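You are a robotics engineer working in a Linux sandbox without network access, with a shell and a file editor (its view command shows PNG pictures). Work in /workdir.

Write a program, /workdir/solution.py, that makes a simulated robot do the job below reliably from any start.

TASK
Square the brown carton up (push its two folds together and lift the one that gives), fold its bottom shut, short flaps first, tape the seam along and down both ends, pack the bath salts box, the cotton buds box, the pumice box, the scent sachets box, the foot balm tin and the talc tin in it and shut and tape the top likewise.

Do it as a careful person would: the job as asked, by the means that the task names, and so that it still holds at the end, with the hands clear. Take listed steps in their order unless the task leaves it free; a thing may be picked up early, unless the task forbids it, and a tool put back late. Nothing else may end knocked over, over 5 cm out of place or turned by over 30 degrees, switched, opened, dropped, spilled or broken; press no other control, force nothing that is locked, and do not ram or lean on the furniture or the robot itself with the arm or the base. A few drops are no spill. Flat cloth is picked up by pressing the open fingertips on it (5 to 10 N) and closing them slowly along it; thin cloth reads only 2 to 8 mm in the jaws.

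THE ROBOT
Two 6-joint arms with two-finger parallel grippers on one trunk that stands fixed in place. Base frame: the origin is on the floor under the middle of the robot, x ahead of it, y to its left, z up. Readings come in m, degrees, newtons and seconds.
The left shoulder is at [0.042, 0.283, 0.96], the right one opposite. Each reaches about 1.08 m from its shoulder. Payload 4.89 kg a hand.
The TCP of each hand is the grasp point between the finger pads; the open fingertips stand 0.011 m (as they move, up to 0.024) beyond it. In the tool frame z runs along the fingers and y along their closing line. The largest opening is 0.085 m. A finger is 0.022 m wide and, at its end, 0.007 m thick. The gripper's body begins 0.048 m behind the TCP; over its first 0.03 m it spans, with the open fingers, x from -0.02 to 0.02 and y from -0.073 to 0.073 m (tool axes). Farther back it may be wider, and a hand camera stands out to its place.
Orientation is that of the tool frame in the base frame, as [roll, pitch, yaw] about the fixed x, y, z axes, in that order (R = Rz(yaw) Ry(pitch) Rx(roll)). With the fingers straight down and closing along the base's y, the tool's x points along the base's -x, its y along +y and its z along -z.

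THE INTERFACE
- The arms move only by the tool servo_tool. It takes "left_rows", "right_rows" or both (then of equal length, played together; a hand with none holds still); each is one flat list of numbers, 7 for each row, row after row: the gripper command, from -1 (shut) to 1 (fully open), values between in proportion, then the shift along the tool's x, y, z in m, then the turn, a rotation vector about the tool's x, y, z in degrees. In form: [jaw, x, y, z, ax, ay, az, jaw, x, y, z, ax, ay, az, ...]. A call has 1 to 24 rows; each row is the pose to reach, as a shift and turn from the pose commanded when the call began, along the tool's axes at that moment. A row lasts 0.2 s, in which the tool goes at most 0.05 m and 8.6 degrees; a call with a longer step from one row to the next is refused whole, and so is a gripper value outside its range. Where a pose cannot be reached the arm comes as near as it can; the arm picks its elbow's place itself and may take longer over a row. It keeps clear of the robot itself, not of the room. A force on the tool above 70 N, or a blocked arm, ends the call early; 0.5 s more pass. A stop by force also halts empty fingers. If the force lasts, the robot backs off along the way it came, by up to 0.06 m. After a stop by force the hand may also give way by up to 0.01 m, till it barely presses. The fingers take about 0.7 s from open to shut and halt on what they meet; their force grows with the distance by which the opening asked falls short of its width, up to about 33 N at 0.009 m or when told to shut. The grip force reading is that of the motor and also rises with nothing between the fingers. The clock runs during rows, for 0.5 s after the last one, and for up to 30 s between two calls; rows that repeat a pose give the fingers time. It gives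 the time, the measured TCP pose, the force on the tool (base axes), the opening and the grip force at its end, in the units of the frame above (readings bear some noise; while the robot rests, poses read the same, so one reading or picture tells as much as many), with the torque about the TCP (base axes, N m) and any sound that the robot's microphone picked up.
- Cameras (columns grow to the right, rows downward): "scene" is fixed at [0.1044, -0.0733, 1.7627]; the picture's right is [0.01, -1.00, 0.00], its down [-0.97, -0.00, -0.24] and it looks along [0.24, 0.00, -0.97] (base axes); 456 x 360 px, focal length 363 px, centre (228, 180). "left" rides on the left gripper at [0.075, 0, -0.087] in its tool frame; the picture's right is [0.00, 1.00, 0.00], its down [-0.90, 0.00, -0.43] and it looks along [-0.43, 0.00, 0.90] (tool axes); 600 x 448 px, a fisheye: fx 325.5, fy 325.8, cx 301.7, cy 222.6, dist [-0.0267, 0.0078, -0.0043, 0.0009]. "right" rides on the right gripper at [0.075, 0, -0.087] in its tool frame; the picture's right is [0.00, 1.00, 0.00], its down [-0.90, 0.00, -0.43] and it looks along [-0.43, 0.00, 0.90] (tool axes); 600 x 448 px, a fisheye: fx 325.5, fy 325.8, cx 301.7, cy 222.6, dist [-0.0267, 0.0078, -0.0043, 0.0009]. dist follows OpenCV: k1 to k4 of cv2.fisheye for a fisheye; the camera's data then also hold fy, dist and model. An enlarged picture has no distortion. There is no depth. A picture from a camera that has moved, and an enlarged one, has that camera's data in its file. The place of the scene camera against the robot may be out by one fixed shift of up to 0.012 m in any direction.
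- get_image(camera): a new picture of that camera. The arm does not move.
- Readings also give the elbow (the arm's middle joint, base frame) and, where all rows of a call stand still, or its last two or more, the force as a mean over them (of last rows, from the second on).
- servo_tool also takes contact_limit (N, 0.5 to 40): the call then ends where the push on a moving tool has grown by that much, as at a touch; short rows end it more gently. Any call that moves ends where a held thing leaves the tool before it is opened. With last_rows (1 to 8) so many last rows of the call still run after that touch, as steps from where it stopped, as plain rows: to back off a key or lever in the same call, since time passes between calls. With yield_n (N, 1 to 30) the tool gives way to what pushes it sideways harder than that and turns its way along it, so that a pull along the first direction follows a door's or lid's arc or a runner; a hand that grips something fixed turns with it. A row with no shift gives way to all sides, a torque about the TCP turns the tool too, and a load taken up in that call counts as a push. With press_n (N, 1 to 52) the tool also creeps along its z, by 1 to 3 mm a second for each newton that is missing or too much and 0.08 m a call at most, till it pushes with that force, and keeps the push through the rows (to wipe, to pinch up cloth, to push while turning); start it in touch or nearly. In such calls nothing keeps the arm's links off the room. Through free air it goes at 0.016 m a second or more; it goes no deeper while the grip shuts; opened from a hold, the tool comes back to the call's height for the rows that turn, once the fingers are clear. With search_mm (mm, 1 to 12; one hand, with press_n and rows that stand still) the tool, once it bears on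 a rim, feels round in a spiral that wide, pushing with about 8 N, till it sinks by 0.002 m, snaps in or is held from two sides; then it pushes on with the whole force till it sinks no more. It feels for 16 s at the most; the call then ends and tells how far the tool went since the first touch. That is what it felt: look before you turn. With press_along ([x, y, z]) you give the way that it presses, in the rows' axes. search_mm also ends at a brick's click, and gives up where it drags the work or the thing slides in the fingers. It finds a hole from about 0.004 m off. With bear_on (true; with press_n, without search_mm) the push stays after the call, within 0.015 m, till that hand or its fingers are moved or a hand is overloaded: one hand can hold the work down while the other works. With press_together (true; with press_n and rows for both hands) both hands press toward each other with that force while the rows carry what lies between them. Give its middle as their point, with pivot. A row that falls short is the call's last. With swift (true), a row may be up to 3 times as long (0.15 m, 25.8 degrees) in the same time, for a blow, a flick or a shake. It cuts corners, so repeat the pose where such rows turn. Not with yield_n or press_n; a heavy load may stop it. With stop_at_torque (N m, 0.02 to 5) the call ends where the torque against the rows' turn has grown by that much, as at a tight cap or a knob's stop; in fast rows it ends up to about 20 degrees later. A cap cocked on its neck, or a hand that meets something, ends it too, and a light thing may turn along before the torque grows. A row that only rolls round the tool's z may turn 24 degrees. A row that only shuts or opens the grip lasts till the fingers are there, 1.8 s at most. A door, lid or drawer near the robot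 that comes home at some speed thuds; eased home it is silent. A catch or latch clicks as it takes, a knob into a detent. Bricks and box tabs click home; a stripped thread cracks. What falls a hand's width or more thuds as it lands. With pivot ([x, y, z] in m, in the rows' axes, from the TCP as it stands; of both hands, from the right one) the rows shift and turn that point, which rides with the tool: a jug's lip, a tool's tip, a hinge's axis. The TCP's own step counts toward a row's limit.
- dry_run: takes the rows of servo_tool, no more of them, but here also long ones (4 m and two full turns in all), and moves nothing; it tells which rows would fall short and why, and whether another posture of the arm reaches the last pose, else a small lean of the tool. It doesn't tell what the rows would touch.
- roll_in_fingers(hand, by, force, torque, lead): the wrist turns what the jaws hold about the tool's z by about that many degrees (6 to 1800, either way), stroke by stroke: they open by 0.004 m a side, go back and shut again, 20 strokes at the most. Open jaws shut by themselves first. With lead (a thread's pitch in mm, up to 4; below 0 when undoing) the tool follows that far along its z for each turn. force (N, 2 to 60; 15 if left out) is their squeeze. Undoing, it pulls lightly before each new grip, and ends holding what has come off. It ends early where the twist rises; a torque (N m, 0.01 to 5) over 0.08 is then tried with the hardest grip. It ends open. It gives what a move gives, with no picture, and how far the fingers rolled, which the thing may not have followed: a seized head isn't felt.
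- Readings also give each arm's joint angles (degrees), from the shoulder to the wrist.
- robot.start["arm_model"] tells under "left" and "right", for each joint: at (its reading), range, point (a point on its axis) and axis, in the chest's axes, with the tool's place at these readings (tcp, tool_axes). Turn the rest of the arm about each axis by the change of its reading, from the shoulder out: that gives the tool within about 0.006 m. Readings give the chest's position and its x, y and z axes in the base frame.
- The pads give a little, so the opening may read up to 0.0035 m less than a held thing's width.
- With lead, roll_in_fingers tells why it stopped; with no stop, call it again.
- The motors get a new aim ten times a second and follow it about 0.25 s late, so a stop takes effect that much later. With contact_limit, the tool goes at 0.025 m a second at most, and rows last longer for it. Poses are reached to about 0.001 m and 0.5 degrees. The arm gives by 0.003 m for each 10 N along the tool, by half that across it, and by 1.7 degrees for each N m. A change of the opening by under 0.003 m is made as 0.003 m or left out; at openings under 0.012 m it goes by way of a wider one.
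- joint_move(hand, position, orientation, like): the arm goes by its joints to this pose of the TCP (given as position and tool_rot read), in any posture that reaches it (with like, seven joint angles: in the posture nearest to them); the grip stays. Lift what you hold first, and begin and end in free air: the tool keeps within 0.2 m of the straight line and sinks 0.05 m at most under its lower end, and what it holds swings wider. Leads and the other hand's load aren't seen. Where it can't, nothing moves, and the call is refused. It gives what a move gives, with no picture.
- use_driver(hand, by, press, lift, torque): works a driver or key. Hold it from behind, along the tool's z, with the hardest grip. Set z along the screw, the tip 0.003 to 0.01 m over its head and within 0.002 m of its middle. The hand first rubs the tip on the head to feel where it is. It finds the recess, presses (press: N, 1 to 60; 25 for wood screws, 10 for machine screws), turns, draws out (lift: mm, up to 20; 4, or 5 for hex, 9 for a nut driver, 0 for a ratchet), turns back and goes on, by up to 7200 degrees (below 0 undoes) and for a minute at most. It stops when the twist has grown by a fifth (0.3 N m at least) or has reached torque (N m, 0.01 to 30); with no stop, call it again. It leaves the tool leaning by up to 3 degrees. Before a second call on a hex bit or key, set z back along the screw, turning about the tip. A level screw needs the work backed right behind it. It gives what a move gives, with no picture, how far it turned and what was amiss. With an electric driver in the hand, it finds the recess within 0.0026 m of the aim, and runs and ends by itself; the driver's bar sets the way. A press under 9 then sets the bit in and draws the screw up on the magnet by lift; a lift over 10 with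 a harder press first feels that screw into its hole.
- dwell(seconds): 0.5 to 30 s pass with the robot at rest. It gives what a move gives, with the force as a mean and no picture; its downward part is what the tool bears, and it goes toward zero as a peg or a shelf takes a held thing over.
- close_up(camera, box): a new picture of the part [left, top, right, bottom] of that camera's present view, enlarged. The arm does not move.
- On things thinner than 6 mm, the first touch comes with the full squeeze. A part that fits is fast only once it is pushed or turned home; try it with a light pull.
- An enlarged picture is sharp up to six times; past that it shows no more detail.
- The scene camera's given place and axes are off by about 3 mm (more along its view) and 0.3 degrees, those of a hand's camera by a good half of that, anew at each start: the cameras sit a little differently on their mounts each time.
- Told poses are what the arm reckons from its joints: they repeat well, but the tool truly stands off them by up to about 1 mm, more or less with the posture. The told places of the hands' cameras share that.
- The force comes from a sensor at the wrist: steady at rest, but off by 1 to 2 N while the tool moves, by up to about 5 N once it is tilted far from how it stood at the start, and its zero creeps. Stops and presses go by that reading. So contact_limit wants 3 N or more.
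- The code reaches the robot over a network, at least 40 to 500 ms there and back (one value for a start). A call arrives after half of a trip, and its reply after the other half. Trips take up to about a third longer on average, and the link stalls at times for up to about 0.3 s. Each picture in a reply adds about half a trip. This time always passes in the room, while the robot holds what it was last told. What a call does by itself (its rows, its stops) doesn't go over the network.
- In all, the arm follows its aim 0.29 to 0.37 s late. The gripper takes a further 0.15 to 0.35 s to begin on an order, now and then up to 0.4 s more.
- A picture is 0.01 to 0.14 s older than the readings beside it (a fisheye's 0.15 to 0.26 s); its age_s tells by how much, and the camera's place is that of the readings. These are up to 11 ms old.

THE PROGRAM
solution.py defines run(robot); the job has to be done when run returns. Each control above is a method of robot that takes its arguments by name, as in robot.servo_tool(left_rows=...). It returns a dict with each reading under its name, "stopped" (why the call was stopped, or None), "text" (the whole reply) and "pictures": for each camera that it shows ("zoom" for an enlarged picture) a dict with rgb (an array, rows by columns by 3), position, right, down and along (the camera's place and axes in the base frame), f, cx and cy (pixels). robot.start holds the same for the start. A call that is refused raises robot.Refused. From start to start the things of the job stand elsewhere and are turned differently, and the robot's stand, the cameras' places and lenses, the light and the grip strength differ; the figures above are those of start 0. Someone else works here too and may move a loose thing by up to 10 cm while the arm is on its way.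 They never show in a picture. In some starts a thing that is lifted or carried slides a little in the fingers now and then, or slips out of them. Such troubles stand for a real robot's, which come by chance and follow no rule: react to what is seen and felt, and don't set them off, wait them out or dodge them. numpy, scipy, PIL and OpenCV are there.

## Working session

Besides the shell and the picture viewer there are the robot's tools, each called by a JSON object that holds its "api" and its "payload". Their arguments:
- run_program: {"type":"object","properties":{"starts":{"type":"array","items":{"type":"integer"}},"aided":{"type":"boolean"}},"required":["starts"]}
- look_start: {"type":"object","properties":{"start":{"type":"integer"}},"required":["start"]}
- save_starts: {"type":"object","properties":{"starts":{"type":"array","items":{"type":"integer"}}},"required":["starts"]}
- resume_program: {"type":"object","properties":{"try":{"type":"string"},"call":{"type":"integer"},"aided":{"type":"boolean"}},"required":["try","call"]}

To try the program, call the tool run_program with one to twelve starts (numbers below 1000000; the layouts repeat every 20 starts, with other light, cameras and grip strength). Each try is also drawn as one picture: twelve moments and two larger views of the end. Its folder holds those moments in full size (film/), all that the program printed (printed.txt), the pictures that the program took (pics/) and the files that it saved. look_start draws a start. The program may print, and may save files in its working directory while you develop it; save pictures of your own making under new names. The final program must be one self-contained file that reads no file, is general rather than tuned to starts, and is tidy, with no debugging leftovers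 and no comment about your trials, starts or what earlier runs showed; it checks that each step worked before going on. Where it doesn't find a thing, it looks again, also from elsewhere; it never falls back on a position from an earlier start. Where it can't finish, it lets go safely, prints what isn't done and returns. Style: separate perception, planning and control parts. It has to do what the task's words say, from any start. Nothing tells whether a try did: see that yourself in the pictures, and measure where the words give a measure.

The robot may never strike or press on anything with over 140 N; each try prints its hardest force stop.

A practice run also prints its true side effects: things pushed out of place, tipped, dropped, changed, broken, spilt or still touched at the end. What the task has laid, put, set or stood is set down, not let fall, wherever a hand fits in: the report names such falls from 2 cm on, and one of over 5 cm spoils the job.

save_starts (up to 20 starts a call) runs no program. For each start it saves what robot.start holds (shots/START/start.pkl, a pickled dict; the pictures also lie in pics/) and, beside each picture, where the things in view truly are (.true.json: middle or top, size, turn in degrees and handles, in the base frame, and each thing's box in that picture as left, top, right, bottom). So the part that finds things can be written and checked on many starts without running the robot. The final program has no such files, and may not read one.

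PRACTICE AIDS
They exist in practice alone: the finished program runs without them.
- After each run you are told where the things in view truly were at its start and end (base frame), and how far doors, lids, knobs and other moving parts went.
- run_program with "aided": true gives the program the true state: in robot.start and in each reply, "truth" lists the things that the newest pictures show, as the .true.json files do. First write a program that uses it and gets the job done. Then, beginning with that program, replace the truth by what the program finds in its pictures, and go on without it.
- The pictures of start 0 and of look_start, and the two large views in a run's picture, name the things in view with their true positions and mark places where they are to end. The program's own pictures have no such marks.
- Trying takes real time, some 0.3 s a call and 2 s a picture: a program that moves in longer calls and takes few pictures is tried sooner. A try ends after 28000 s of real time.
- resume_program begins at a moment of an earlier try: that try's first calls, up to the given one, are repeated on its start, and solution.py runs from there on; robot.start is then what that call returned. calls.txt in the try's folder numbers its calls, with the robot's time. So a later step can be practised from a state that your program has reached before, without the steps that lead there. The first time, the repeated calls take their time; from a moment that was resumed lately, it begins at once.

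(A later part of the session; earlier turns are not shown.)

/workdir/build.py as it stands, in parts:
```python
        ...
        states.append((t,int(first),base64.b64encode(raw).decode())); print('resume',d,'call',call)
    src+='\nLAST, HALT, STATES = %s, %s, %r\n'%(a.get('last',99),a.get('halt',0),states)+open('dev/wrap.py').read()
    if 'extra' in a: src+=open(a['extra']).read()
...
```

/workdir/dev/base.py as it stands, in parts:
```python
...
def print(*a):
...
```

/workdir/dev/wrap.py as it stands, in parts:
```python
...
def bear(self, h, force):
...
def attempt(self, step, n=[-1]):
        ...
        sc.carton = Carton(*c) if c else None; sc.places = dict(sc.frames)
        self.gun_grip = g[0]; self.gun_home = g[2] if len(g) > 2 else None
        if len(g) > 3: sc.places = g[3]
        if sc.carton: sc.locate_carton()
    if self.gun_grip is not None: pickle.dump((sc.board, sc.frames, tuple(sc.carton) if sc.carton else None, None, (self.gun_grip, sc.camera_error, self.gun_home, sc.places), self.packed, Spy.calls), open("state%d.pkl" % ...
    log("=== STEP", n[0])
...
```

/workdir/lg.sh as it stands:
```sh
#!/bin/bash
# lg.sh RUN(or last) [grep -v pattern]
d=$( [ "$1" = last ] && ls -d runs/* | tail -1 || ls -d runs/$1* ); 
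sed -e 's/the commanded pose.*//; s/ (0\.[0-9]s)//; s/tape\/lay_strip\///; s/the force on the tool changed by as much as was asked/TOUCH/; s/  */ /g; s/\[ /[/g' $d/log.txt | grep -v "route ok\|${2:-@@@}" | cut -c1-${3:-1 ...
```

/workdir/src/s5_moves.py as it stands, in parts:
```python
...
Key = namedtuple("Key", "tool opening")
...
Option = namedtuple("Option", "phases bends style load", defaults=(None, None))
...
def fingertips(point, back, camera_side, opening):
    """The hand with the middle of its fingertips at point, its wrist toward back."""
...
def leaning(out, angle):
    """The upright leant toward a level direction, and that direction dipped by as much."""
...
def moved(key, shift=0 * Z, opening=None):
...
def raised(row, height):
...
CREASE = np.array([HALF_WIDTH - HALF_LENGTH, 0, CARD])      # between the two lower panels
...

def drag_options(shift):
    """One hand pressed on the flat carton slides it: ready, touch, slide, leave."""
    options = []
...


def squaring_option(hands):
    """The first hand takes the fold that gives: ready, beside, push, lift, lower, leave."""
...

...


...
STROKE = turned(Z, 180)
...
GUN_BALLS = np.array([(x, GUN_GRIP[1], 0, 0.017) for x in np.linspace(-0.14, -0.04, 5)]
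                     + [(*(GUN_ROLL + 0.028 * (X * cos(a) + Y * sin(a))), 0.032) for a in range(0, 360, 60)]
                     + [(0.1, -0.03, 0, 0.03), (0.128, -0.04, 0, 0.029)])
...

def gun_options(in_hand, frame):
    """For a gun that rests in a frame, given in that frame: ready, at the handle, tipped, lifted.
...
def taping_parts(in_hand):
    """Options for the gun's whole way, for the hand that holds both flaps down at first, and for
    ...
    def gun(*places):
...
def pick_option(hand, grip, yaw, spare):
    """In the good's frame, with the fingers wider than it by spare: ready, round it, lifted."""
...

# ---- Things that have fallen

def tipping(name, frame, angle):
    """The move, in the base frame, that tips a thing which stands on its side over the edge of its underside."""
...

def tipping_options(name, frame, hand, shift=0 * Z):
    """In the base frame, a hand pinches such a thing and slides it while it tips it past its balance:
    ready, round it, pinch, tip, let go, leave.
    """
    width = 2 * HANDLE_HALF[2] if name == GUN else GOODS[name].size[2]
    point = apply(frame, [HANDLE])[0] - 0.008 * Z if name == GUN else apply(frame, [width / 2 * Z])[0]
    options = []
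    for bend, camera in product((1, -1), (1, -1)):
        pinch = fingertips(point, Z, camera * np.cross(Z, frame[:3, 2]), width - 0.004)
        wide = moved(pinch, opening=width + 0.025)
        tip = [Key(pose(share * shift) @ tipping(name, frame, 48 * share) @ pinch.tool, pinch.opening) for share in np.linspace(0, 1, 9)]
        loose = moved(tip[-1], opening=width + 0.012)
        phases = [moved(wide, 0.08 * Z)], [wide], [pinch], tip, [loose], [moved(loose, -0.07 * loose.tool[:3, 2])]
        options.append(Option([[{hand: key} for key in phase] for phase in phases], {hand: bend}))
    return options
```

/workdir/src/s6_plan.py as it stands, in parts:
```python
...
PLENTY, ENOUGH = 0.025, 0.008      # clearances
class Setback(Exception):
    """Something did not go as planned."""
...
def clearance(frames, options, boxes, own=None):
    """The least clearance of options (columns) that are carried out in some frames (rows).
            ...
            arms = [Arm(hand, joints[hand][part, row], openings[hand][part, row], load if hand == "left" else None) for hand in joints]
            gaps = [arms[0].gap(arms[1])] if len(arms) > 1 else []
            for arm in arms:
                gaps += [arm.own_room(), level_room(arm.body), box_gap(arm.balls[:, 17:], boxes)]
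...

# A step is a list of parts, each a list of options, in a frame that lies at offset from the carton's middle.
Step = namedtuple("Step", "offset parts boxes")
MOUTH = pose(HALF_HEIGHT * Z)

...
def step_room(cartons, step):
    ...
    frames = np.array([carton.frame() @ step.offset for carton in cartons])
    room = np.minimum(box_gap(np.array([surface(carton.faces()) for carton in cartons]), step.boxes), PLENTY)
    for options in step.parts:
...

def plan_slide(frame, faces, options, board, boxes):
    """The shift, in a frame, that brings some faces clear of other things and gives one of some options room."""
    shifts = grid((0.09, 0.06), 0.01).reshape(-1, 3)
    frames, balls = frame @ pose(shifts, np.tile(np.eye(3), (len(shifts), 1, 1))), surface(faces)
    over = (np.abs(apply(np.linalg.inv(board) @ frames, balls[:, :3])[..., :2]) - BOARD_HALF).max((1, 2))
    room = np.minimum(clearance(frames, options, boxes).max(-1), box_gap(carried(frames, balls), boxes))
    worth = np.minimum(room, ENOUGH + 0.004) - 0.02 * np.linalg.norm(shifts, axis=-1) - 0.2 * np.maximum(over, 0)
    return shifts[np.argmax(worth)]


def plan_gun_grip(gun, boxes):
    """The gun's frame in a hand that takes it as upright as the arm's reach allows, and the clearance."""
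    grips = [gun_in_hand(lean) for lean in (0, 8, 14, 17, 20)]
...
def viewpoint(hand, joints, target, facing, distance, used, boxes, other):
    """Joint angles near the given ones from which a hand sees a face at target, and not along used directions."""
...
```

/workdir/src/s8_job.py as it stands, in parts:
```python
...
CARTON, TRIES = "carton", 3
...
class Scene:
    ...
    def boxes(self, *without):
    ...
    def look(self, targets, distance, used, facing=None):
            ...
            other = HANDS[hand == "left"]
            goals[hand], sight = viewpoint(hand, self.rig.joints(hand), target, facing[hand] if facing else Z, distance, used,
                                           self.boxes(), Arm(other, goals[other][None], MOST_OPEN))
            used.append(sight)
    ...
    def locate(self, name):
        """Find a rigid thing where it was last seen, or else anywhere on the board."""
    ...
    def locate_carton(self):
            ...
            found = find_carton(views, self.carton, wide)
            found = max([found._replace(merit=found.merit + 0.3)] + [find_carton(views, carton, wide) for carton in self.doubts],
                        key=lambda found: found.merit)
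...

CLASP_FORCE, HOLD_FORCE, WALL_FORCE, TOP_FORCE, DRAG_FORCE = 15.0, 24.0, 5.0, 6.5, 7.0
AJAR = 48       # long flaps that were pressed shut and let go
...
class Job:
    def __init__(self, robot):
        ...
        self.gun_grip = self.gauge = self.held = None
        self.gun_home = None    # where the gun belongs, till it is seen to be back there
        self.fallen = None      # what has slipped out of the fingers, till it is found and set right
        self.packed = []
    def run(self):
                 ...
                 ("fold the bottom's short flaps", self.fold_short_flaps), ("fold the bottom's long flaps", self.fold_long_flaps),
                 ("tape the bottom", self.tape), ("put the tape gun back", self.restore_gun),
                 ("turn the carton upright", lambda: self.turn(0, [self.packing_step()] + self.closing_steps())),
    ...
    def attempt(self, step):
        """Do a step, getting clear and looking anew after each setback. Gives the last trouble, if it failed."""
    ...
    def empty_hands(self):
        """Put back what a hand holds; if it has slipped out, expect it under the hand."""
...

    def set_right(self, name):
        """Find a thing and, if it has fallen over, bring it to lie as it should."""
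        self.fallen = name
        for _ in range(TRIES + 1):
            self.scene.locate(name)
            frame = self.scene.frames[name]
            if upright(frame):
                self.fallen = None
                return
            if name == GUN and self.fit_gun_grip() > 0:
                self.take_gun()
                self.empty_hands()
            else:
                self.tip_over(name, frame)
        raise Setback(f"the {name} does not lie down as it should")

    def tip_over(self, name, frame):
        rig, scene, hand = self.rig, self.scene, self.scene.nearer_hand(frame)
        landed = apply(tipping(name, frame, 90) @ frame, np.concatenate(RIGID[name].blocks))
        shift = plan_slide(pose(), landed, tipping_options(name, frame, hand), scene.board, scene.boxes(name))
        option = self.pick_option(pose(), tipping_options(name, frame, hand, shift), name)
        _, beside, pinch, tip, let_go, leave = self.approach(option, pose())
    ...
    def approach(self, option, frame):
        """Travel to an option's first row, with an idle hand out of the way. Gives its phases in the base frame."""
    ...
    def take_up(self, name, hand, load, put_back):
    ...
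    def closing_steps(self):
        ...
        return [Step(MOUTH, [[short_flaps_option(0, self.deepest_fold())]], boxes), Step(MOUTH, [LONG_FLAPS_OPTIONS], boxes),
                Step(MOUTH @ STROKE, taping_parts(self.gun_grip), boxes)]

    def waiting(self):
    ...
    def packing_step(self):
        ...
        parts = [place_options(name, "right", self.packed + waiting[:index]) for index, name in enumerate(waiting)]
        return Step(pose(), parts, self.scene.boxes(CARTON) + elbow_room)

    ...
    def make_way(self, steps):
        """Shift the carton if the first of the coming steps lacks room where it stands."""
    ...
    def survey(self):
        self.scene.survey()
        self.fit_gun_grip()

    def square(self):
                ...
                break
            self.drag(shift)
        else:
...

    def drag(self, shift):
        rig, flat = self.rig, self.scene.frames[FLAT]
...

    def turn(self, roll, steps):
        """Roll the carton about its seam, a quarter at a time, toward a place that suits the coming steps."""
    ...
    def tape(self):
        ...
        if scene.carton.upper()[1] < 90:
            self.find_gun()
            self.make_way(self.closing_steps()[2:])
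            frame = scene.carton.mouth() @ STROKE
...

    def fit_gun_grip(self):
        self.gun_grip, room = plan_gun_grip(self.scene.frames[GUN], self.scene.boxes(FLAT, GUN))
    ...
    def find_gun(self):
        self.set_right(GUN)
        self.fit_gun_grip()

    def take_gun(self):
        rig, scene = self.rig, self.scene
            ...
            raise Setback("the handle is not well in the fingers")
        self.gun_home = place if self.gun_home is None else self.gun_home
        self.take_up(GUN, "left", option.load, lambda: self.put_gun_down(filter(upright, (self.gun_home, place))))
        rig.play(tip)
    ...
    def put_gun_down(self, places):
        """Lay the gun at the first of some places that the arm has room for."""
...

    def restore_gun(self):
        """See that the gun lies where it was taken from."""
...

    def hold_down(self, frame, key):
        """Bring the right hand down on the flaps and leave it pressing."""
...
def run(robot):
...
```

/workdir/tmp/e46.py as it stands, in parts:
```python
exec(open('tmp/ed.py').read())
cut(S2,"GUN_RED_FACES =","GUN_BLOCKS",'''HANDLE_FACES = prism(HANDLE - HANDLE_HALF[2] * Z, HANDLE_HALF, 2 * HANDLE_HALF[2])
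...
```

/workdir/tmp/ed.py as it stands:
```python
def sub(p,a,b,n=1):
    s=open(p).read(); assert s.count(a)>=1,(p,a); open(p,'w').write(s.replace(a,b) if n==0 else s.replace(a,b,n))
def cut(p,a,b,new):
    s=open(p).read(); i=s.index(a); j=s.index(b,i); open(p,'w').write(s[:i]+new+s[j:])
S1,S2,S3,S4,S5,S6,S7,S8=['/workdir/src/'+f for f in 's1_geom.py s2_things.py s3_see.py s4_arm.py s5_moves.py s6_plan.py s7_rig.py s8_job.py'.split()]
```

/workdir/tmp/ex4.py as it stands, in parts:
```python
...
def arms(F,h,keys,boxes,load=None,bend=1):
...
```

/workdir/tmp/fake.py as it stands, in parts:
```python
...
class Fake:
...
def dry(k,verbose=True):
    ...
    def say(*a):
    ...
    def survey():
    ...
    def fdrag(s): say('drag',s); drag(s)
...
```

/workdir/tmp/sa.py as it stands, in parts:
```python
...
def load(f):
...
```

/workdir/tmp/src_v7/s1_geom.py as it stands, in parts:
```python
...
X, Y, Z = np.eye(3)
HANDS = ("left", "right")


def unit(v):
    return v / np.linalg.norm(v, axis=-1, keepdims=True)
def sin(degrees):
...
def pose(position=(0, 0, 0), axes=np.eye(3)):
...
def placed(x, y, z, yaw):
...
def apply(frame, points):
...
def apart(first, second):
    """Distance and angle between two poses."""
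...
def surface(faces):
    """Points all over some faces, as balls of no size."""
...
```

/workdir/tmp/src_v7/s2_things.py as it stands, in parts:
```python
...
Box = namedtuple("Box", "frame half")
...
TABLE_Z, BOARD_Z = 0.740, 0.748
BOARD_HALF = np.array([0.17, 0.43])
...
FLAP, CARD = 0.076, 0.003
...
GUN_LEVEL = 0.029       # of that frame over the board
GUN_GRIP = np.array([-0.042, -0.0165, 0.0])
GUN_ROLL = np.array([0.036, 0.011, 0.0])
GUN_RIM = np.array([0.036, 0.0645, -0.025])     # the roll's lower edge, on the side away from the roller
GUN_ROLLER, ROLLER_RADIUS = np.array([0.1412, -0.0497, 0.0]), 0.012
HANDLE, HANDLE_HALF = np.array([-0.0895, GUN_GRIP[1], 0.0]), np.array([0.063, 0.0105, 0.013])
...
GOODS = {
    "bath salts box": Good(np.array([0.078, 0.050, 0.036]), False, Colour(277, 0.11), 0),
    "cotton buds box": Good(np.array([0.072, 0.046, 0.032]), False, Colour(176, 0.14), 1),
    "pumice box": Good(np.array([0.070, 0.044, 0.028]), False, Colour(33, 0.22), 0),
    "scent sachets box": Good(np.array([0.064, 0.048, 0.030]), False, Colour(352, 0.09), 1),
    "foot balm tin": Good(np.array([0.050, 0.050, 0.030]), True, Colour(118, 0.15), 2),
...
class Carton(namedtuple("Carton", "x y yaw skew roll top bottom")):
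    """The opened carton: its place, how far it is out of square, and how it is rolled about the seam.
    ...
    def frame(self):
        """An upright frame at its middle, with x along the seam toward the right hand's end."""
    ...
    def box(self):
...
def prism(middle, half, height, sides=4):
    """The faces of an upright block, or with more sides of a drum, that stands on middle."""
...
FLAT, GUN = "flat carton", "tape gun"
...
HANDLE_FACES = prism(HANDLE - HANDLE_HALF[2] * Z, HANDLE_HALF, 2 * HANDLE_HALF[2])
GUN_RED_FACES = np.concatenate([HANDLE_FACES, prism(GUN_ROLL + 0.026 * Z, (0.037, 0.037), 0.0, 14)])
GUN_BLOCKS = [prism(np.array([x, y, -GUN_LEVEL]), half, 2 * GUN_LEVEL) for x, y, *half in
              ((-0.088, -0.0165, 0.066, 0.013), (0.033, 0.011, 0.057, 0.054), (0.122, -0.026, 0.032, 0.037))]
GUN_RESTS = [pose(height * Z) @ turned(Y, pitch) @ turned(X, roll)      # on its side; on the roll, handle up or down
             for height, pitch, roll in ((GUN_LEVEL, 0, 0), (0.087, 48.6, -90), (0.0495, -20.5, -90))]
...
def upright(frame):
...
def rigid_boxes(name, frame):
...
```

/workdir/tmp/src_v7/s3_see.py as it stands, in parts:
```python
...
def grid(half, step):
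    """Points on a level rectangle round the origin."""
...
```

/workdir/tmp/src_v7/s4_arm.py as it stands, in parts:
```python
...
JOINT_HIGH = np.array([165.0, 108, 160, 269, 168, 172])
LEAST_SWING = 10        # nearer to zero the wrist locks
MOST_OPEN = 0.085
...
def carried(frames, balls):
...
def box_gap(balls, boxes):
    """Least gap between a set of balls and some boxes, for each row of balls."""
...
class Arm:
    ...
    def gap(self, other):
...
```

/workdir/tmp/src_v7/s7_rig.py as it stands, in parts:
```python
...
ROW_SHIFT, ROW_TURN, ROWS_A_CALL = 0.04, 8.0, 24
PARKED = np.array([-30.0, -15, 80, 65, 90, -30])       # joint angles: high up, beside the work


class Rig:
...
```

```bash
cd /workdir && python3 - <<'E'
exec(open('tmp/ed.py').read())
sub(S7,'PARKED = np.array([-30.0, -15, 80, 65, 90, -30])       # joint angles: high up, beside the work\n','')
sub(S4,'LEAST_SWING = 10 ','PARKED = np.array([-30.0, -15, 80, 65, 90, -30])       # high up, beside the work\nLEAST_SWING = 10 ')
sub(S6,'''            gaps = [arms[0].gap(arms[1])] if len(arms) > 1 else []
''','''            gaps = [arms[0].gap(arms[1] if len(arms) > 1 else Arm(other(hand), PARKED[None], MOST_OPEN))]
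''')
sub(S1,'''def unit(v):''','''def other(hand):
    return HANDS[hand == "left"]


def unit(v):''')
sub(S6,'''# A step is a list of parts, each a list of options, in a frame that lies at offset from the carton's middle.
Step = namedtuple("Step", "offset parts boxes")''','''# A step is a list of parts, each a list of options, in a frame that lies at offset from the carton's middle.
# The arms and the carton must keep off the boxes, and the carton also out of the spaces.
Step = namedtuple("Step", "offset parts boxes spaces", defaults=([],))''')
sub(S6,'for carton in cartons]), step.boxes), PLENTY)','for carton in cartons]), step.boxes + step.spaces), PLENTY)')
sub(S8,'''                Step(MOUTH @ STROKE, taping_parts(self.gun_grip), boxes)]
''','''                Step(MOUTH @ STROKE, taping_parts(self.gun_grip), boxes, self.gun_step().spaces)]

    def gun_step(self):
        frames = [frame for frame in (self.scene.frames[GUN], self.gun_home) if frame is not None]
        return Step(pose(), [], [], [box for frame in frames for box in (gun_hand_space(frame), *rigid_boxes(GUN, frame))])
''')
sub(S8,'return Step(pose(), parts, self.scene.boxes(CARTON) + elbow_room)','return Step(pose(), parts, self.scene.boxes(CARTON), elbow_room)')
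sub(S5,'''def gun_options(in_hand, frame):''','''def gun_hand_space(frame):
    return Box(frame @ pose(GUN_GRIP + (-0.03, 0, 0.1)), np.array([0.085, 0.072, 0.13]))


def gun_options(in_hand, frame):''')
sub(S8,'''            if name == GUN and self.fit_gun_grip() > 0:
                self.take_gun()
                self.empty_hands()
            else:
                self.tip_over(name, frame)
''','''            if name != GUN or not self.take_gun_home():
                self.tip_over(name, frame)
''')
sub(S8,'''        self.scene.survey()
        self.fit_gun_grip()''','''        self.scene.survey()
        self.fit_gun_grip(FLAT)''')
sub(S8,'''            self.find_gun()
            self.make_way(self.closing_steps()[2:])''','''            self.set_right(GUN)
            self.fit_gun_grip(CARTON)
            self.make_way(self.closing_steps()[2:])''')
cut(S8,'    def fit_gun_grip(self):','    def take_gun(self):','''    def fit_gun_grip(self, *without):
        self.gun_grip, room = plan_gun_grip(self.scene.frames[GUN], self.scene.boxes(GUN, *without))
        return room

''')
cut(S8,'    def restore_gun(self):','    def hold_down','''    def take_gun_home(self):
        """Tells whether the hand had room for it."""
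        self.make_way([self.gun_step()])
        if self.fit_gun_grip() <= 0:
            return False
        self.take_gun()
        self.empty_hands()
        return True

    def restore_gun(self):
        """See that the gun lies where it was taken from."""
        for _ in range(TRIES):
            self.set_right(GUN)
            if np.less(apart(self.gun_home, self.scene.frames[GUN]), (0.03, 18)).all():
                self.gun_home = None
                return
            self.take_gun_home()
        raise Setback("the gun does not come to lie in its place")

''')
sub(S8,'found.merit + 0.3','found.merit + 0.7')
E
grep -n 'HANDS\[hand == "left"\]\|HANDS\[pincher\|other\b' src/*.py | grep -v '"""\|#' ; cat tmp/fake.py
```

```text
src/s1_geom.py:25:def other(hand):
src/s1_geom.py:26:    return HANDS[hand == "left"]
src/s4_arm.py:135:    def gap(self, other):
src/s4_arm.py:137:        gaps = [ball_gap(self.balls, other.balls)]
src/s4_arm.py:138:        for one, two in ((self, other), (other, self)):
src/s5_moves.py:62:        other = CREASE + 2 * HALF_WIDTH * (Z * sin(short_angle) - X * cos(short_angle))
src/s5_moves.py:63:        outward = unit(giving - other) * (CARD * sin((long_angle + short_angle) / 2) - squeeze)
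src/s5_moves.py:65:        for fold, end, angle, below in ((giving + outward, X, short_angle, 0.0025), (other - outward, -X, long_angle, 0.0015)):
src/s5_moves.py:152:    let go, press, leave. Its fingers barely span the short flaps, so they catch one after the other.
src/s5_moves.py:154:    keeper, end = HANDS[pincher == "left"], -SIDE[pincher] * X
src/s6_plan.py:47:            gaps = [arms[0].gap(arms[1] if len(arms) > 1 else Arm(other(hand), PARKED[None], MOST_OPEN))]
src/s6_plan.py:183:def viewpoint(hand, joints, target, facing, distance, used, boxes, other):
src/s6_plan.py:193:    room = np.minimum.reduce([arm.own_room(), box_gap(arm.balls, boxes), arm.gap(other)])
src/s7_rig.py:39:        gaps = Arm(hand, joints, self.opening(hand), self.loads[hand]).gap(self.arm(HANDS[hand == "left"]))
src/s8_job.py:42:            other = HANDS[hand == "left"]
src/s8_job.py:44:                                           self.boxes(), Arm(other, goals[other][None], MOST_OPEN))
src/s8_job.py:100:        faces = [apply(frame, block) for other, frame in self.frames.items() if other != name for block in RIGID[other].blocks]
"""Kinematics-only dry run of the job's planning with perfect perception."""
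exec(open('tmp/pt.py').read())
import sys,traceback
BF=json.load(open('tmp/bf.json'))
def layout(k):
    T=L[str(k)]; B=np.array(BF[str(k)]['board']); fr={FLAT:np.array(BF[str(k)]['flat'])}
    if k in (6,10): B=placed(0.672,0.099,BOARD_Z,-45)
    fr[GUN]=placed(*T['red tape gun']['centre'],T['red tape gun']['yaw']) if 'red tape gun' in T else B@placed(0.002,0.327,0.029,-2)
    for n in GOODS: fr[n]=placed(*T[n]['centre'][:2],T[n]['foot_top_z'][0],T[n]['yaw'])
    return B,fr
class Fake:
    class Refused(Exception): pass
    def __init__(s,k):
        s.start=pickle.load(open(f'shots/{k}/start.pkl','rb')); s.t=0; s.calls=0
        s.q={h:np.delete(s.start[h+'_joint angles'],2) for h in HANDS}; s.T={h:pose(s.start[h+'_position'],Rotation.from_euler('xyz',s.start[h+'_tool_rot'],degrees=True).as_matrix()) for h in HANDS}; s.o=dict.fromkeys(HANDS,0.085); s.worst=1
    def servo_tool(s,**kw):
        rows={h:np.reshape(kw[h+'_rows'],(-1,7)) for h in HANDS if h+'_rows' in kw}; s.calls+=1
        for h,R in rows.items():
            assert len(R)<=24; T0=s.T[h]
            for r in R:
                T=T0@pose(r[1:4],Rotation.from_rotvec(r[4:],degrees=True).as_matrix()); d,a=apart(s.T[h],T); assert d<0.05 and a<8.6,(d,a); assert -1<=r[0]<=1
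                c=[inverse(h,T,b) for b in(1,-1)]; q=min(c,key=lambda q:np.nan_to_num(np.abs(q-s.q[h]).max(),nan=999))
                if not np.abs(q-s.q[h]).max()<40: print('   JUMP',h,s.q[h],q)
                if np.isfinite(q).all(): s.q[h]=q
                s.T[h]=T; s.o[h]=(r[0]+1)*0.0425
        s.t+=0.2*len(R)+0.8
        r=dict(stopped=None,text='')
        for h in HANDS:
            r.update({h+'_position':s.T[h][:3,3],h+'_tool_rot':Rotation.from_matrix(s.T[h][:3,:3]).as_euler('xyz',degrees=True),h+'_joint angles':np.insert(s.q[h],2,0),h+'_opening':max(s.o[h],HANDLE_WIDTH if h=='left' else 0),h+'_ft_force':[0,0,0]})
        return r
def dry(k,verbose=True):
    B,fr=layout(k); fake=Fake(k); job=Job(fake); sc=job.scene; rig=job.rig; T0=time.time()
    def say(*a):
        if verbose: print('  %5.0f %4.0f'%(fake.t,time.time()-T0),*a,flush=True)
    rig.view=lambda *a:None
    def survey():
        rig.play([{hand: moved(key, max(0.0, 1.12 - key.tool[2, 3]) * Z) for hand, key in rig.aim.items()}]); rig.travel(dict.fromkeys(HANDS,PARKED),sc.boxes()); sc.board=B; sc.frames[FLAT]=fr[FLAT]
        ends,used={hand: apply(B,[0.27*SIDE[hand]*Y])[0] for hand in HANDS},[]; sc.look(ends,0.42,used); sc.look(ends,0.42,used); sc.frames.update(fr); sc.places=dict(fr)
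    sc.survey=survey
    sc.locate=lambda n:sc.look(dict.fromkeys(HANDS if n==FLAT else ['left' if n==GUN else 'right'],sc.frames[n][:3,3]),0.4,[])
    sc.confirm=lambda *a:True; sc.confirm_carton=sc.near=lambda *a:None
    def lc(): sc.look(dict.fromkeys(HANDS,sc.carton.frame()[:3,3]),0.42,[]); sc.doubts=[]; return []
    sc.locate_carton=lc; sc.view=lambda c:None
    job.squeeze=lambda f:15; rig.picture=lambda c:None; globals()['View']=lambda *a:None; globals()['Gauge']=lambda *a:type('G',(),{'slide':lambda s,v:pose()})(); rig.holds=lambda h:True; globals()['tape_seen']=lambda *a:[1]
    Roller.press=lambda s,places,push:s.go(places,push)
    play=rig.play
    def fplay(rows,step=ROW_SHIFT,rest=0,touch=None):
        play(rows,step,rest,touch); return touch==4
    rig.play=fplay
    rig.force=lambda h,c=[0]:np.zeros(3)
    carry=job.carry
    def fcarry(end,style):
        f=np.linalg.inv(B)@end.frame(); say('carry roll',end.roll,'to %.0f %.0f %.0f'%(f[0,3]*1e3,f[1,3]*1e3,yaw_of(f)),np.int32(list(style.values())).tolist(),'room %.0f'%(1e3*clearance([pose()],[carry_option(sc.carton,end,style)],sc.boxes(CARTON))[0,0])); carry(end,style)
    job.carry=fcarry
    drag=job.drag
    def fdrag(s): say('drag',s); drag(s)
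    job.drag=fdrag
    po=job.pick_option
    def fpo(frame,options,*without,own=None):
        o,r=choose(frame,options,sc.boxes(*without),own); say(sys._getframe(1).f_code.co_name,'room %.0f'%(r*1e3),options.index(o) if len(options)==1 else [i for i,x in enumerate(options) if x is o],o.bends); return po(frame,options,*without,own=own)
    job.pick_option=fpo
    global plan_packing
    pp=plan_packing
    def fpp(name,*a):
        r=pp(name,*a); sys._getframe(2).f_code.co_name=='take_good' and say('pack',name,list(r[0].bends),'room %.0f'%(r[2]*1e3),'lean %.0f'%np.degrees(np.arcsin(-r[0].style.tool[0,2]))); return r
    plan_packing=fpp
    gc=job.get_clear
    def fgc(): say('SETBACK',traceback.format_exc().splitlines()[-1],[f.name for f in traceback.extract_tb(sys.exc_info()[2])][1:]); gc()
    job.get_clear=fgc
    job.run(); plan_packing=pp
    print(k,'sim %.0f s, %d calls, cpu %.0f s; gun lean %.0f'%(fake.t,fake.calls,time.time()-T0,np.degrees(np.arccos(abs(job.gun_grip[2,2])))),flush=True)
if __name__=='__main__':
    for k in sys.argv[1:]: print('start',k); dry(int(k))
```

```bash
cd /workdir && python3 - <<'E'
exec(open('tmp/ed.py').read())
sub(S1,'''def other(hand):
    return HANDS[hand == "left"]


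''','')
sub(S1,'HANDS = ("left", "right")\n','HANDS = ("left", "right")\nOTHER = dict(zip(HANDS, HANDS[::-1]))\n')
sub(S6,'Arm(other(hand),','Arm(OTHER[hand],')
sub(S5,'HANDS[pincher == "left"]','OTHER[pincher]')
sub(S7,'HANDS[hand == "left"]','OTHER[hand]')
sub(S8,'''            other = HANDS[hand == "left"]
''','''            other = Arm(OTHER[hand], goals[OTHER[hand]][None], MOST_OPEN)
''')
sub(S8,'''            goals[hand], sight = viewpoint(hand, self.rig.joints(hand), target, facing[hand] if facing else Z, distance, used,
                                           self.boxes(), Arm(other, goals[other][None], MOST_OPEN))''','''            face = facing[hand] if facing else Z
            goals[hand], sight = viewpoint(hand, self.rig.joints(hand), target, face, distance, used, self.boxes(), other)''')
sub('tmp/fake.py','def dry(k,verbose=True):','def dry(k,verbose=True,body=None):')
sub('tmp/fake.py','    job.run(); plan_packing=pp','    if body: r=body(job); plan_packing=pp; return r\n    job.run(); plan_packing=pp')
E
cat > tmp/fd.py <<'E'
"""Dry run: gun fallen near the carton."""
__name__='x'; exec(open('tmp/fake.py').read())
import glob
def trial(run,step,seed):
    def body(job):
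        sc,rig=job.scene,job.rig; rng=np.random.default_rng(seed)
        sc.board,sc.frames,c,_,g,job.packed,_=pickle.load(open(f'runs/048_start{run}/state{step}.pkl','rb')); sc.carton=Carton(*c); sc.places=g[3]; job.gun_grip=g[0]
        job.gun_home=sc.places[GUN]; rig.play([{hand: moved(key, max(0.0, 1.12 - key.tool[2, 3]) * Z) for hand, key in rig.aim.items()}]); rig.travel(dict.fromkeys(HANDS,PARKED),[])
        rest=rng.choice(3,p=(0.6,0.3,0.1))
        while 1:
            p=rng.uniform(-0.13,0.13),rng.uniform(-0.3,0.38); yaw=rng.uniform(-30,100)
            f=sc.board@placed(*p,0,yaw)@GUN_RESTS[rest]; f[2,3]=BOARD_Z+GUN_RESTS[rest][2,3]
            b=carried(f,GUN_BALLS); 
            if 0<box_gap(b,[sc.carton.box()])<0.05 and box_gap(b,sc.boxes(GUN,CARTON))>0: break
        sc.frames[GUN]=f
        to=job.tip_over
        def fto(n,fr): to(n,fr); sc.frames[n]=pose(job.shift)@tipping(n,fr,90)@fr; sc.frames[n][2,3]=BOARD_Z+GUN_LEVEL; notes.append('tip')
        job.tip_over=fto
        global plan_slide
        ps=plan_slide
        def fps(*a): job.shift=ps(*a); return job.shift
        plan_slide=fps; notes=[]; ca=job.carry
        job.carry=lambda *a:(notes.append('carry'),ca(*a))
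        job.fallen=GUN; t=time.time()
        tr=(step in(5,16) and job.attempt(job.tape)) or job.attempt(job.restore_gun); plan_slide=ps
        rel=(np.linalg.inv(sc.board)@Carton(*c).frame())[:2,3]
        print(run,step,seed,'rest',rest,'at',np.int32(np.array(p)*1e3),'yaw %.0f'%yaw,'carton',np.int32(rel*1e3),notes,tr or 'ok','%.0fs'%(time.time()-t),flush=True)
    dry(run%20,False,body)
if len(sys.argv)>2:
  for seed in range(int(sys.argv[1]),int(sys.argv[2])):
    rng=np.random.default_rng(seed+999); trial(rng.choice([10,12,13,14,17,27,23,41]),rng.choice([5,6,16,17]),seed)
E
./build.py; cat tmp/pt.py | head -8; export OMP_NUM_THREADS=1 OPENBLAS_NUM_THREADS=1; (timeout 500 python3 tmp/fd.py 0 25 > tmp/f1.txt 2>&1 & timeout 500 python3 tmp/fd.py 25 50 > tmp/f2.txt 2>&1; wait); cat tmp/f1.txt tmp/f2.txt | cut -c1-150
```

```text
exec(open('tmp/P.py').read())
import pickle
L=json.load(open('tmp/layouts.json'))
def balls_of(r):
    out=[]
    for h in HANDS:
        a=Arm(h,np.delete(r[h+'_joint angles'],2),r[h+'_opening']); out+= [a.links,a.end]
    return np.concatenate(out)
23 17 0 rest 1 at [ -59 -272] yaw -28 carton [ -4 -77] [] the arms have no room 1s
12 16 1 rest 0 at [ 117 -201] yaw 93 carton [-29  -1] [] the arms have no room 20s
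41 16 2 rest 0 at [-52 253] yaw -18 carton [ 0 43] [] ok 5s
17 6 3 rest 0 at [-68 244] yaw 46 carton [ 0 83] ['carry'] ok 17s
13 5 4 rest 2 at [ 50 224] yaw -5 carton [-23  39] [] the arms have no room 2s
27 5 5 rest 1 at [-114   77] yaw 5 carton [-89 -81] [] the arms have no room 2s
14 5 6 rest 0 at [-44 162] yaw -14 carton [-24 -80] [] ok 8s
17 6 7 rest 1 at [-51 294] yaw -29 carton [ 0 83] [] ok 0s
10 5 8 rest 0 at [-50 231] yaw 97 carton [-81 -41] ['carry'] ok 11s
13 5 9 rest 1 at [  24 -118] yaw -8 carton [-23  39] [] the arms have no room 2s
27 5 10 rest 2 at [76 10] yaw 66 carton [-89 -81] [] the arms have no room 4s
27 5 11 rest 0 at [  0 109] yaw -26 carton [-89 -81] ['carry'] the gun does not come to lie in its place 15s
13 6 12 rest 0 at [-81 155] yaw 93 carton [ 26 -40] [] the gun does not come to lie in its place 67s
27 6 13 rest 1 at [41  9] yaw 65 carton [-88 -76] [] the arms have no room 4s
12 17 14 rest 1 at [  64 -256] yaw 54 carton [ 31 -79] ['carry'] ok 6s
17 6 15 rest 1 at [ 73 273] yaw 42 carton [ 0 83] [] ok 1s
17 6 16 rest 0 at [ 49 351] yaw 98 carton [ 0 83] ['carry'] ok 8s
27 5 17 rest 1 at [-88  79] yaw 18 carton [-89 -81] [] ok 3s
41 17 18 rest 0 at [-48 200] yaw 88 carton [ 31 -35] ['carry'] ok 3s
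41 16 19 rest 0 at [ 90 279] yaw 26 carton [ 0 43] ['carry'] ok 13s
13 5 20 rest 0 at [-36 319] yaw 86 carton [-23  39] ['carry'] ok 10s
23 16 21 rest 1 at [-75 280] yaw 61 carton [-29  77] ['tip', 'carry'] ok 15s
12 6 22 rest 0 at [ 55 191] yaw 98 carton [ 31 -82] ['carry'] ok 64s
23 5 23 rest 1 at [-73 187] yaw 31 carton [22  0] [] the arms have no room 3s
13 6 24 rest 0 at [-84 136] yaw 27 carton [ 26 -40] [] the gun does not come to lie in its place 2s
17 6 25 rest 0 at [ 69 323] yaw 16 carton [ 0 83] ['carry'] ok 8s
27 17 26 rest 0 at [ -73 -293] yaw -21 carton [ -28 -114] [] ok 2s
17 5 27 rest 1 at [  65 -117] yaw 73 carton [-3 84] ['carry', 'tip'] the arms have no room 15s
17 5 28 rest 1 at [117  62] yaw 72 carton [-3 84] [] the arms have no room 13s
17 17 29 rest 0 at [ 17 198] yaw -24 carton [2 2] [] ok 1s
17 17 30 rest 0 at [ -18 -237] yaw 47 carton [2 2] ['carry'] ok 5s
13 5 31 rest 2 at [ 33 287] yaw 58 carton [-23  39] ['carry', 'tip', 'carry'] ok 28s
41 16 32 rest 0 at [ 44 264] yaw 30 carton [ 0 43] ['carry'] ok 11s
14 17 33 rest 0 at [ 44 181] yaw -19 carton [4 6] ['carry'] ok 9s
17 17 34 rest 0 at [-83 290] yaw 100 carton [2 2] [] ok 2s
17 17 35 rest 0 at [-10 335] yaw 93 carton [2 2] [] ok 1s
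12 6 36 rest 0 at [-83   0] yaw 64 carton [ 31 -82] [] the gun does not come to lie in its place 7s
14 6 37 rest 1 at [-73 131] yaw 34 carton [-23 -75] [] ok 0s
14 6 38 rest 0 at [-65 189] yaw 52 carton [-23 -75] ['carry'] ok 4s
14 6 39 rest 0 at [-108  200] yaw 90 carton [-23 -75] ['carry'] ok 4s
17 17 40 rest 1 at [ -85 -204] yaw 18 carton [2 2] ['carry'] ok 10s
13 17 41 rest 2 at [ 111 -260] yaw 69 carton [ 31 -81] ['carry'] the arms have no room 7s
41 17 42 rest 1 at [ -93 -164] yaw -29 carton [ 31 -35] [] the arms have no room 1s
23 6 43 rest 1 at [ 78 219] yaw 82 carton [22  1] [] the arms have no room 3s
27 5 44 rest 0 at [38 55] yaw -15 carton [-89 -81] [] the arms have no room 4s
13 5 45 rest 0 at [123 191] yaw 62 carton [-23  39] [] the arms have no room 12s
27 17 46 rest 2 at [ 112 -242] yaw 52 carton [ -28 -114] ['carry', 'tip'] the gun does not come to lie in its place 6s
10 5 47 rest 1 at [-49 185] yaw 87 carton [-81 -41] [] ok 3s
12 16 48 rest 0 at [ 39 286] yaw 47 carton [-29  -1] ['carry'] ok 13s
27 16 49 rest 0 at [  40 -290] yaw 71 carton [-27 -83] [] the arms have no room 2s
```

```bash
cd /workdir && for f in runs/0[34]*/log.txt; do grep -n "SETBACK.*held thing left" $f | grep "tape\|restore\|take_gun" | cut -c1-12,50-75,130-230 | sed "s|^|$(dirname $f | cut -c6-) |"; done | head -30; python3 - <<'E'
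import pickle,glob,numpy as np
np.set_printoptions(precision=3,suppress=True)
for run,call in (('048_start9',411),('048_start15',158)):
    v=pickle.load(open(f'runs/{run}/v{call:04d}.pkl','rb')); print(run,[ (t['centre'],t['yaw']) for t in v['truth'] if 'gun' in t['name']], v['board'][:3,3])
E
```

```text
043_start4 70:95 229 SErow 9 (left hand): the heleasured one ['tape', 'lay_strip', 'approach', 'travel', 'follow', 'follow', 'play', 'play']
044_start33 339:419 1018in row 8 (left hand): the e measured one ['tape', 'put_gun_back', 'approach', 'travel', 'follow', 'follow', 'play', 'play']
048_start15 121:154 415 n row 19 (left hand): the e measured one ['tape', 'empty_hands', '<lambda>', 'put_gun_down', 'approach', 'travel', 'follow', 'f
048_start9 325:407 936 n row 5 (left hand): the h measured one ['tape', 'lay_strip', 'approach', 'travel', 'follow', 'follow', 'play', 'play']
048_start9 [([0.518, 0.367, 0.777], -1.0)] [0.454 0.246 0.748]
048_start15 [([0.467, 0.266, 0.777], 3.0)] [0.454 0.045 0.748]
```

```bash
cd /workdir && for r in 043_start4:95 044_start33:419 048_start9:407 048_start9:245 048_start10:270 048_start17:195 048_start17:267; do d=${r%:*}; c=${r#*:}; echo "== $r"; ./lg.sh $d "find_carton\|search\|SETBACK" 130 | awk -v c=$c '$1>=c-2 && $1<=c+8' | head -7; done; sed -n 95,96p runs/043_start4/calls.txt | cut -c1-200
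```

```text
== 043_start4:95
93 224 tape/take_gun l z830 e0.3 F[1.9 -0.4 -1.1] T[4.1 4.8 -2.9] o22.0 g38
94 226 tape/take_gun l z900 e0.7 F[1.6 0.1 -1.9] T[3.1 4.6 -2.7] o22.0 g38
95 229 MSG stopped in row 9 (left hand): the held thing left the tool; 
96 232 get_clear/get_clear/back_off l z1113 e0.7 F[2.8 0.3 2.1] T[3.5 2.4 -4.5] o0.0 g31
97 234 empty_hands/let_go/grip l z1113 e0.0 F[2.8 0.4 2.3] T[3.7 2.4 -4.6] o85.0 g0
101 242 near sup 0.00 tape gun [552.7 520.2] -2.5 err [-203.3 209.2] 12.5
== 044_start33:419
417 1012 handle_gauge du 1.0 dw 1.6 true du 7.1 dw -5.2
419 1018 MSG stopped in row 8 (left hand): the held thing left the tool; 
420 1021 MSG heard: thud
420 1021 empty_hands/let_go/grip l z966 e0.2 F[-0.5 0.5 -1.4] T[-1.5 -0.9 0.6] o85.0 g0
424 1030 near sup 0.00 tape gun [389.9 464.4] -2.0 err [-277.1 32.4] 23.0
== 048_start9:407
405 926 tape/take_gun l z832 e0.5 F[1.6 0. -4.4] T[-0.9 4. -1.9] o22.1 g36
406 928 tape/take_gun l z902 e0.6 F[1.1 -0.1 -4.9] T[-1.5 3.7 -1.3] o22.1 g35
407 936 MSG stopped in row 5 (left hand): the held thing left the tool; 
408 938 empty_hands/let_go/grip l z933 e0.3 F[1. 0.1 -0.3] T[-0.9 0.7 -1. ] o85.0 g0
415 952 REVIEW moved by [33.7 -83.1] tape gun [518.8 365.6] -0.8 err [0.8 -1.4] 0.2
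== 048_start9:245
243 576 pack_one/take_good/grip r z777 e0.7 F[0.2 -0.3 0.3] T[0.8 0. 0.3] o43.2 g13
244 578 pack_one/take_good r z846 e0.3 F[0.3 0.1 -0.1] T[0.3 0.3 -0.1] o43.2 g13
245 581 MSG heard: thud
245 581 MSG stopped in row 15 (right hand): the held thing left the tool; 
246 583 empty_hands/let_go/grip r z1006 e0.3 F[0.3 -0.1 0.6] T[0.1 0.4 -0.1] o85.0 g0
== 048_start10:270
268 683 pack_one/take_good/grip l z776 e0.8 F[-0.1 -0.6 0.3] T[0.8 -0.3 0. ] o49.3 g17
269 685 pack_one/take_good l z847 e0.8 F[-0.2 -1.1 -0.7] T[1.4 -0.4 -0.2] o49.3 g17
270 688 MSG heard: thud
270 688 MSG stopped in row 8 (left hand): the held thing left the tool; 
271 690 empty_hands/let_go/grip l z929 e0.1 F[-0.8 -0.7 0.1] T[0.9 -1.3 -0.1] o85.0 g0
== 048_start17:195
193 484 pack_one/take_good/grip r z784 e0.3 F[-0.4 -0.2 2.3] T[1.4 0.8 0.7] o49.5 g9
194 485 pack_one/take_good r z854 e0.5 F[-0.1 -0.9 -0.4] T[2.3 0.4 0.3] o49.5 g9
195 488 MSG stopped in row 5 (right hand): the held thing left the tool; 
196 490 empty_hands/let_go/grip r z890 e0.1 F[-0.2 -1.5 0.9] T[2.6 -0.2 0.6] o85.0 g0
== 048_start17:267
265 644 pack_one/take_good/grip r z778 e0.7 F[0.2 -0.4 2. ] T[1.5 0.1 0.3] o47.6 g8
266 646 pack_one/take_good r z848 e0.9 F[0.7 0. -0.3] T[0.3 1. -0.3] o47.6 g8
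267 649 MSG heard: thud
267 649 MSG stopped in row 9 (right hand): the held thing left the tool; 
268 651 empty_hands/let_go/grip r z988 e0.3 F[-0.1 -0.7 1.2] T[2.2 0.4 0.3] o85.0 g0
275 661 REVIEW moved by [41.9 -59.9] scent sachets box [568.6 -74.9] 89.8 err [0.6 -0.9] 0.8
95 228.8 s servo_tool
96 231.5 s servo_tool
```

```bash
cd /workdir && python3 - <<'E'
exec(open('tmp/ed.py').read())
cut(S5,'def drag_options(shift):','def squaring_option','')
s=open(S5).read(); i=s.index('# ---- Things that have fallen')
j=s.index('def tipping_options')
head=s[i:j].replace('# ---- Things that have fallen\n','''# ---- Sliding things, and setting right those that have fallen

def drag_options(name, shift):
    """In the frame of the flat carton or of the gun, a hand pressed on it slides it: ready, touch, slide, leave."""
    point, options = CREASE + 2 * CARD * Z if name == FLAT else GUN_HUB, []
    for hand, lean, way in product(HANDS, (0, 30), (X, -X, Y, -Y)):
        back, side = leaning(way, lean)
        start = fingertips(point + 0.011 * sin(lean) * Z, back, side, 0.051)
        keys = moved(start, 0.04 * Z), start, moved(start, shift), moved(start, shift + 0.04 * Z)
        options.append(Option([[{hand: key}] for key in keys], {hand: 1}))
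    return options

''')
open(S5,'w').write(s[:i]+head+'''def tipping_options(name, frame, hand, shift=0 * Z):
    """In the base frame, a hand pinches such a thing, slides it, and tips it past its balance:
    ready, round it, pinch, slide and tip, let go, leave.
    """
    width = 2 * HANDLE_HALF[2] if name == GUN else GOODS[name].size[2]
    point = apply(frame, [HANDLE])[0] - 0.008 * Z if name == GUN else apply(frame, [width / 2 * Z])[0]
    options = []
    for bend, lean, camera in product((1, -1), (0, 25, -25), (1, -1)):
        back, side = leaning(np.cross(Z, frame[:3, 2]), lean)
        pinch = fingertips(point, back, camera * side, 0.0 if name == GUN else width - 0.004)
        wide = moved(pinch, opening=width + 0.025)
        tip = [Key(pose(shift) @ tipping(name, frame, angle) @ pinch.tool, pinch.opening) for angle in range(0, 49, 6)]
        loose = moved(tip[-1], opening=width + 0.012)
        phases = [moved(wide, 0.08 * back)], [wide], [pinch], tip, [loose], [moved(loose, -0.07 * loose.tool[:3, 2])]
        options.append(Option([[{hand: key} for key in phase] for phase in phases], {hand: bend}))
    return options

''')
sub(S2,'GUN_RIM = ','GUN_HUB = GUN_ROLL + 0.026 * Z                 # the red top of the roll\nGUN_RIM = ')
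sub(S2,'prism(GUN_ROLL + 0.026 * Z,','prism(GUN_HUB,')
cut(S6,'def plan_slide','def plan_gun_grip','''def plan_slide(frame, faces, options, board, boxes):
    """The shift, in a frame, that takes some faces past other things to where one of some options has room."""
    shifts, balls = grid((0.12, 0.12), 0.01).reshape(-1, 3), surface(faces)
    halfway, frames = (frame @ pose(share * shifts, np.tile(np.eye(3), (len(shifts), 1, 1))) for share in (0.5, 1))
    free = box_gap(carried(halfway, balls), boxes) >= min(box_gap(carried(frame, balls), boxes), 0)
    over = (np.abs(apply(np.linalg.inv(board) @ frames, balls[:, :3])[..., :2]) - BOARD_HALF).max((1, 2))
    room = np.minimum(clearance(frames, options, boxes).max(-1), box_gap(carried(frames, balls), boxes))
    worth = np.minimum(room, ENOUGH + 0.004) - 0.02 * np.linalg.norm(shifts, axis=-1) - 0.2 * np.maximum(over, 0)
    return shifts[np.argmax(np.where(free, worth, -np.inf))]


''')
cut(S8,'    def set_right(self, name):','    def tip_over','''    def set_right(self, name):
        """Find a thing and bring it to lie as it should, the gun where it was taken from."""
        scene, self.fallen = self.scene, name
        for _ in range(2 * TRIES):
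            scene.locate(name)
            frame = scene.frames[name]
            if upright(frame) and np.less(apart(self.homes.get(name, frame), frame), (0.03, 18)).all():
                self.fallen = None
                self.homes.pop(name, None)
                return
            if name == GUN and self.make_gun_room():
                self.take_gun()
                self.empty_hands()
            elif upright(frame):
                options = gun_options(self.gun_grip, frame)[:4]
                self.drag(GUN, plan_slide(frame, np.concatenate(GUN_BLOCKS), options, scene.board, scene.boxes(GUN)))
            else:
                self.tip_over(name, frame)
        raise Setback(f"the {name} does not come to lie as it should")

''')
cut(S8,'    def take_gun_home(self):','    def hold_down','')
sub(S8,'''    def take_gun(self):''','''    def make_gun_room(self):
        """Shift the carton if it is in the way; tells whether the hand can now take the gun."""
        self.make_way([self.gun_step()])
        return self.fit_gun_grip() > 0

    def take_gun(self):''')
sub(S8,'''        self.gun_home = None    # where the gun belongs, till it is seen to be back there
''','''        self.homes = {}         # where the gun belongs, till it is seen to be back there
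''')
sub(S8,'''        self.gun_home = place if self.gun_home is None else self.gun_home
        self.take_up(GUN, "left", option.load, lambda: self.put_gun_down(filter(upright, (self.gun_home, place))))''','''        home = self.homes.setdefault(GUN, place)
        self.take_up(GUN, "left", option.load, lambda: self.put_gun_down(filter(upright, (home, place))))''')
sub(S8,'''        frames = [frame for frame in (self.scene.frames[GUN], self.gun_home) if frame is not None]
''','''        frames = self.scene.frames[GUN], *self.homes.values()
''')
sub(S8,'self.restore_gun)','lambda: self.set_right(GUN))',0)
sub(S8,'self.drag(shift)','self.drag(FLAT, shift)')
cut(S8,'    def drag(self, shift):','    def turn(self','''    def drag(self, name, shift):
        rig, frame = self.rig, self.scene.frames[name]
        option = self.pick_option(frame, drag_options(name, shift), name)
        _, [touch], _, _ = self.approach(option, frame)
        hand, = option.bends
        free = rig.force(hand)
        rig.play([raised(touch, 0.008)], step=0.015)
        if not rig.play([raised(touch, -0.008)], step=0.002, touch=4):
            raise Setback(f"the {name} is not felt")
        rig.bear(hand, DRAG_FORCE[name] + free[2])
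        rig.play([{hand: moved(rig.aim[hand], frame[:3, :3] @ shift)}], step=0.006, rest=1)
        self.scene.frames[name] = frame @ pose(shift)
        rig.back_off(hand, 0.04 * Z)

''')
sub(S8,'CLASP_FORCE, HOLD_FORCE, WALL_FORCE, TOP_FORCE, DRAG_FORCE = 15.0, 24.0, 5.0, 6.5, 7.0','CLASP_FORCE, HOLD_FORCE, WALL_FORCE, TOP_FORCE = 15.0, 24.0, 5.0, 6.5\nDRAG_FORCE = {FLAT: 7.0, GUN: 15.0}')
sub('dev/wrap.py','self.gun_home = g[2] if len(g) > 2 else None','self.homes = g[2] if isinstance(g[2], dict) else {} if g[2] is None else {GUN: g[2]}')
sub('dev/wrap.py','sc.camera_error, self.gun_home,','sc.camera_error, self.homes,')
sub('tmp/fake.py','def fdrag(s): say(\'drag\',s); drag(s)','def fdrag(n,s): say(\'drag\',s); drag(n,s)')
sub('tmp/fd.py','job.gun_home=sc.places[GUN]','job.homes={GUN:sc.places[GUN]}')
sub('tmp/fd.py','job.attempt(job.restore_gun)','job.attempt(lambda:job.set_right(GUN))')
sub('tmp/fd.py',"        job.fallen=GUN;","        dr=job.drag; job.drag=lambda *a:(notes.append('drag'),dr(*a))\n        job.fallen=GUN;")
sub('tmp/fd.py',"(step in(5,16) and job.attempt(job.tape)) or ","")
E
./build.py; export OMP_NUM_THREADS=1 OPENBLAS_NUM_THREADS=1; (timeout 560 python3 tmp/fd.py 0 25 > tmp/f1.txt 2>&1 & timeout 560 python3 tmp/fd.py 25 50 > tmp/f2.txt 2>&1; wait); cat tmp/f1.txt tmp/f2.txt | grep -c " ok "; cat tmp/f1.txt tmp/f2.txt | grep -v "\[\] ok\|\['carry'\] ok" | cut -c1-150
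```

```text
36
23 17 0 rest 1 at [ -59 -272] yaw -28 carton [ -4 -77] ['tip'] ok 2s
13 5 4 rest 2 at [ 50 224] yaw -5 carton [-23  39] [] the arms have no room 7s
27 5 5 rest 1 at [-114   77] yaw 5 carton [-89 -81] [] the arms have no room 10s
13 5 9 rest 1 at [  24 -118] yaw -8 carton [-23  39] [] the arms have no room 8s
27 5 10 rest 2 at [76 10] yaw 66 carton [-89 -81] [] the arms have no room 6s
27 5 11 rest 0 at [  0 109] yaw -26 carton [-89 -81] ['carry'] the tape gun does not come to lie as it should 14s
13 6 12 rest 0 at [-81 155] yaw 93 carton [ 26 -40] [] the tape gun does not come to lie as it should 138s
27 6 13 rest 1 at [41  9] yaw 65 carton [-88 -76] [] the arms have no room 6s
13 5 20 rest 0 at [-36 319] yaw 86 carton [-23  39] ['carry'] the tape gun does not come to lie as it should 36s
23 16 21 rest 1 at [-75 280] yaw 61 carton [-29  77] ['tip', 'carry'] ok 59s
23 5 23 rest 1 at [-73 187] yaw 31 carton [22  0] ['tip', 'carry'] ok 48s
17 5 27 rest 1 at [  65 -117] yaw 73 carton [-3 84] ['carry', 'tip', 'carry', 'drag', 'drag', 'drag', 'drag', 'drag', 'drag', 'drag', 'drag', 'drag', 
17 5 28 rest 1 at [117  62] yaw 72 carton [-3 84] [] the arms have no room 15s
13 5 31 rest 2 at [ 33 287] yaw 58 carton [-23  39] ['carry', 'tip'] ok 7s
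12 6 36 rest 0 at [-83   0] yaw 64 carton [ 31 -82] ['drag', 'drag', 'drag', 'drag', 'drag', 'drag', 'drag', 'drag', 'drag', 'drag', 'drag', 'drag', '
13 17 41 rest 2 at [ 111 -260] yaw 69 carton [ 31 -81] ['carry', 'tip', 'drag'] ok 12s
41 17 42 rest 1 at [ -93 -164] yaw -29 carton [ 31 -35] ['tip'] ok 5s
23 6 43 rest 1 at [ 78 219] yaw 82 carton [22  1] ['tip'] ok 7s
27 5 44 rest 0 at [38 55] yaw -15 carton [-89 -81] ['drag', 'drag', 'drag', 'drag'] the arms have no room 7s
27 17 46 rest 2 at [ 112 -242] yaw 52 carton [ -28 -114] ['carry', 'tip'] the tape gun does not come to lie as it should 14s
27 16 49 rest 0 at [  40 -290] yaw 71 carton [-27 -83] [] the tape gun does not come to lie as it should 11s
```

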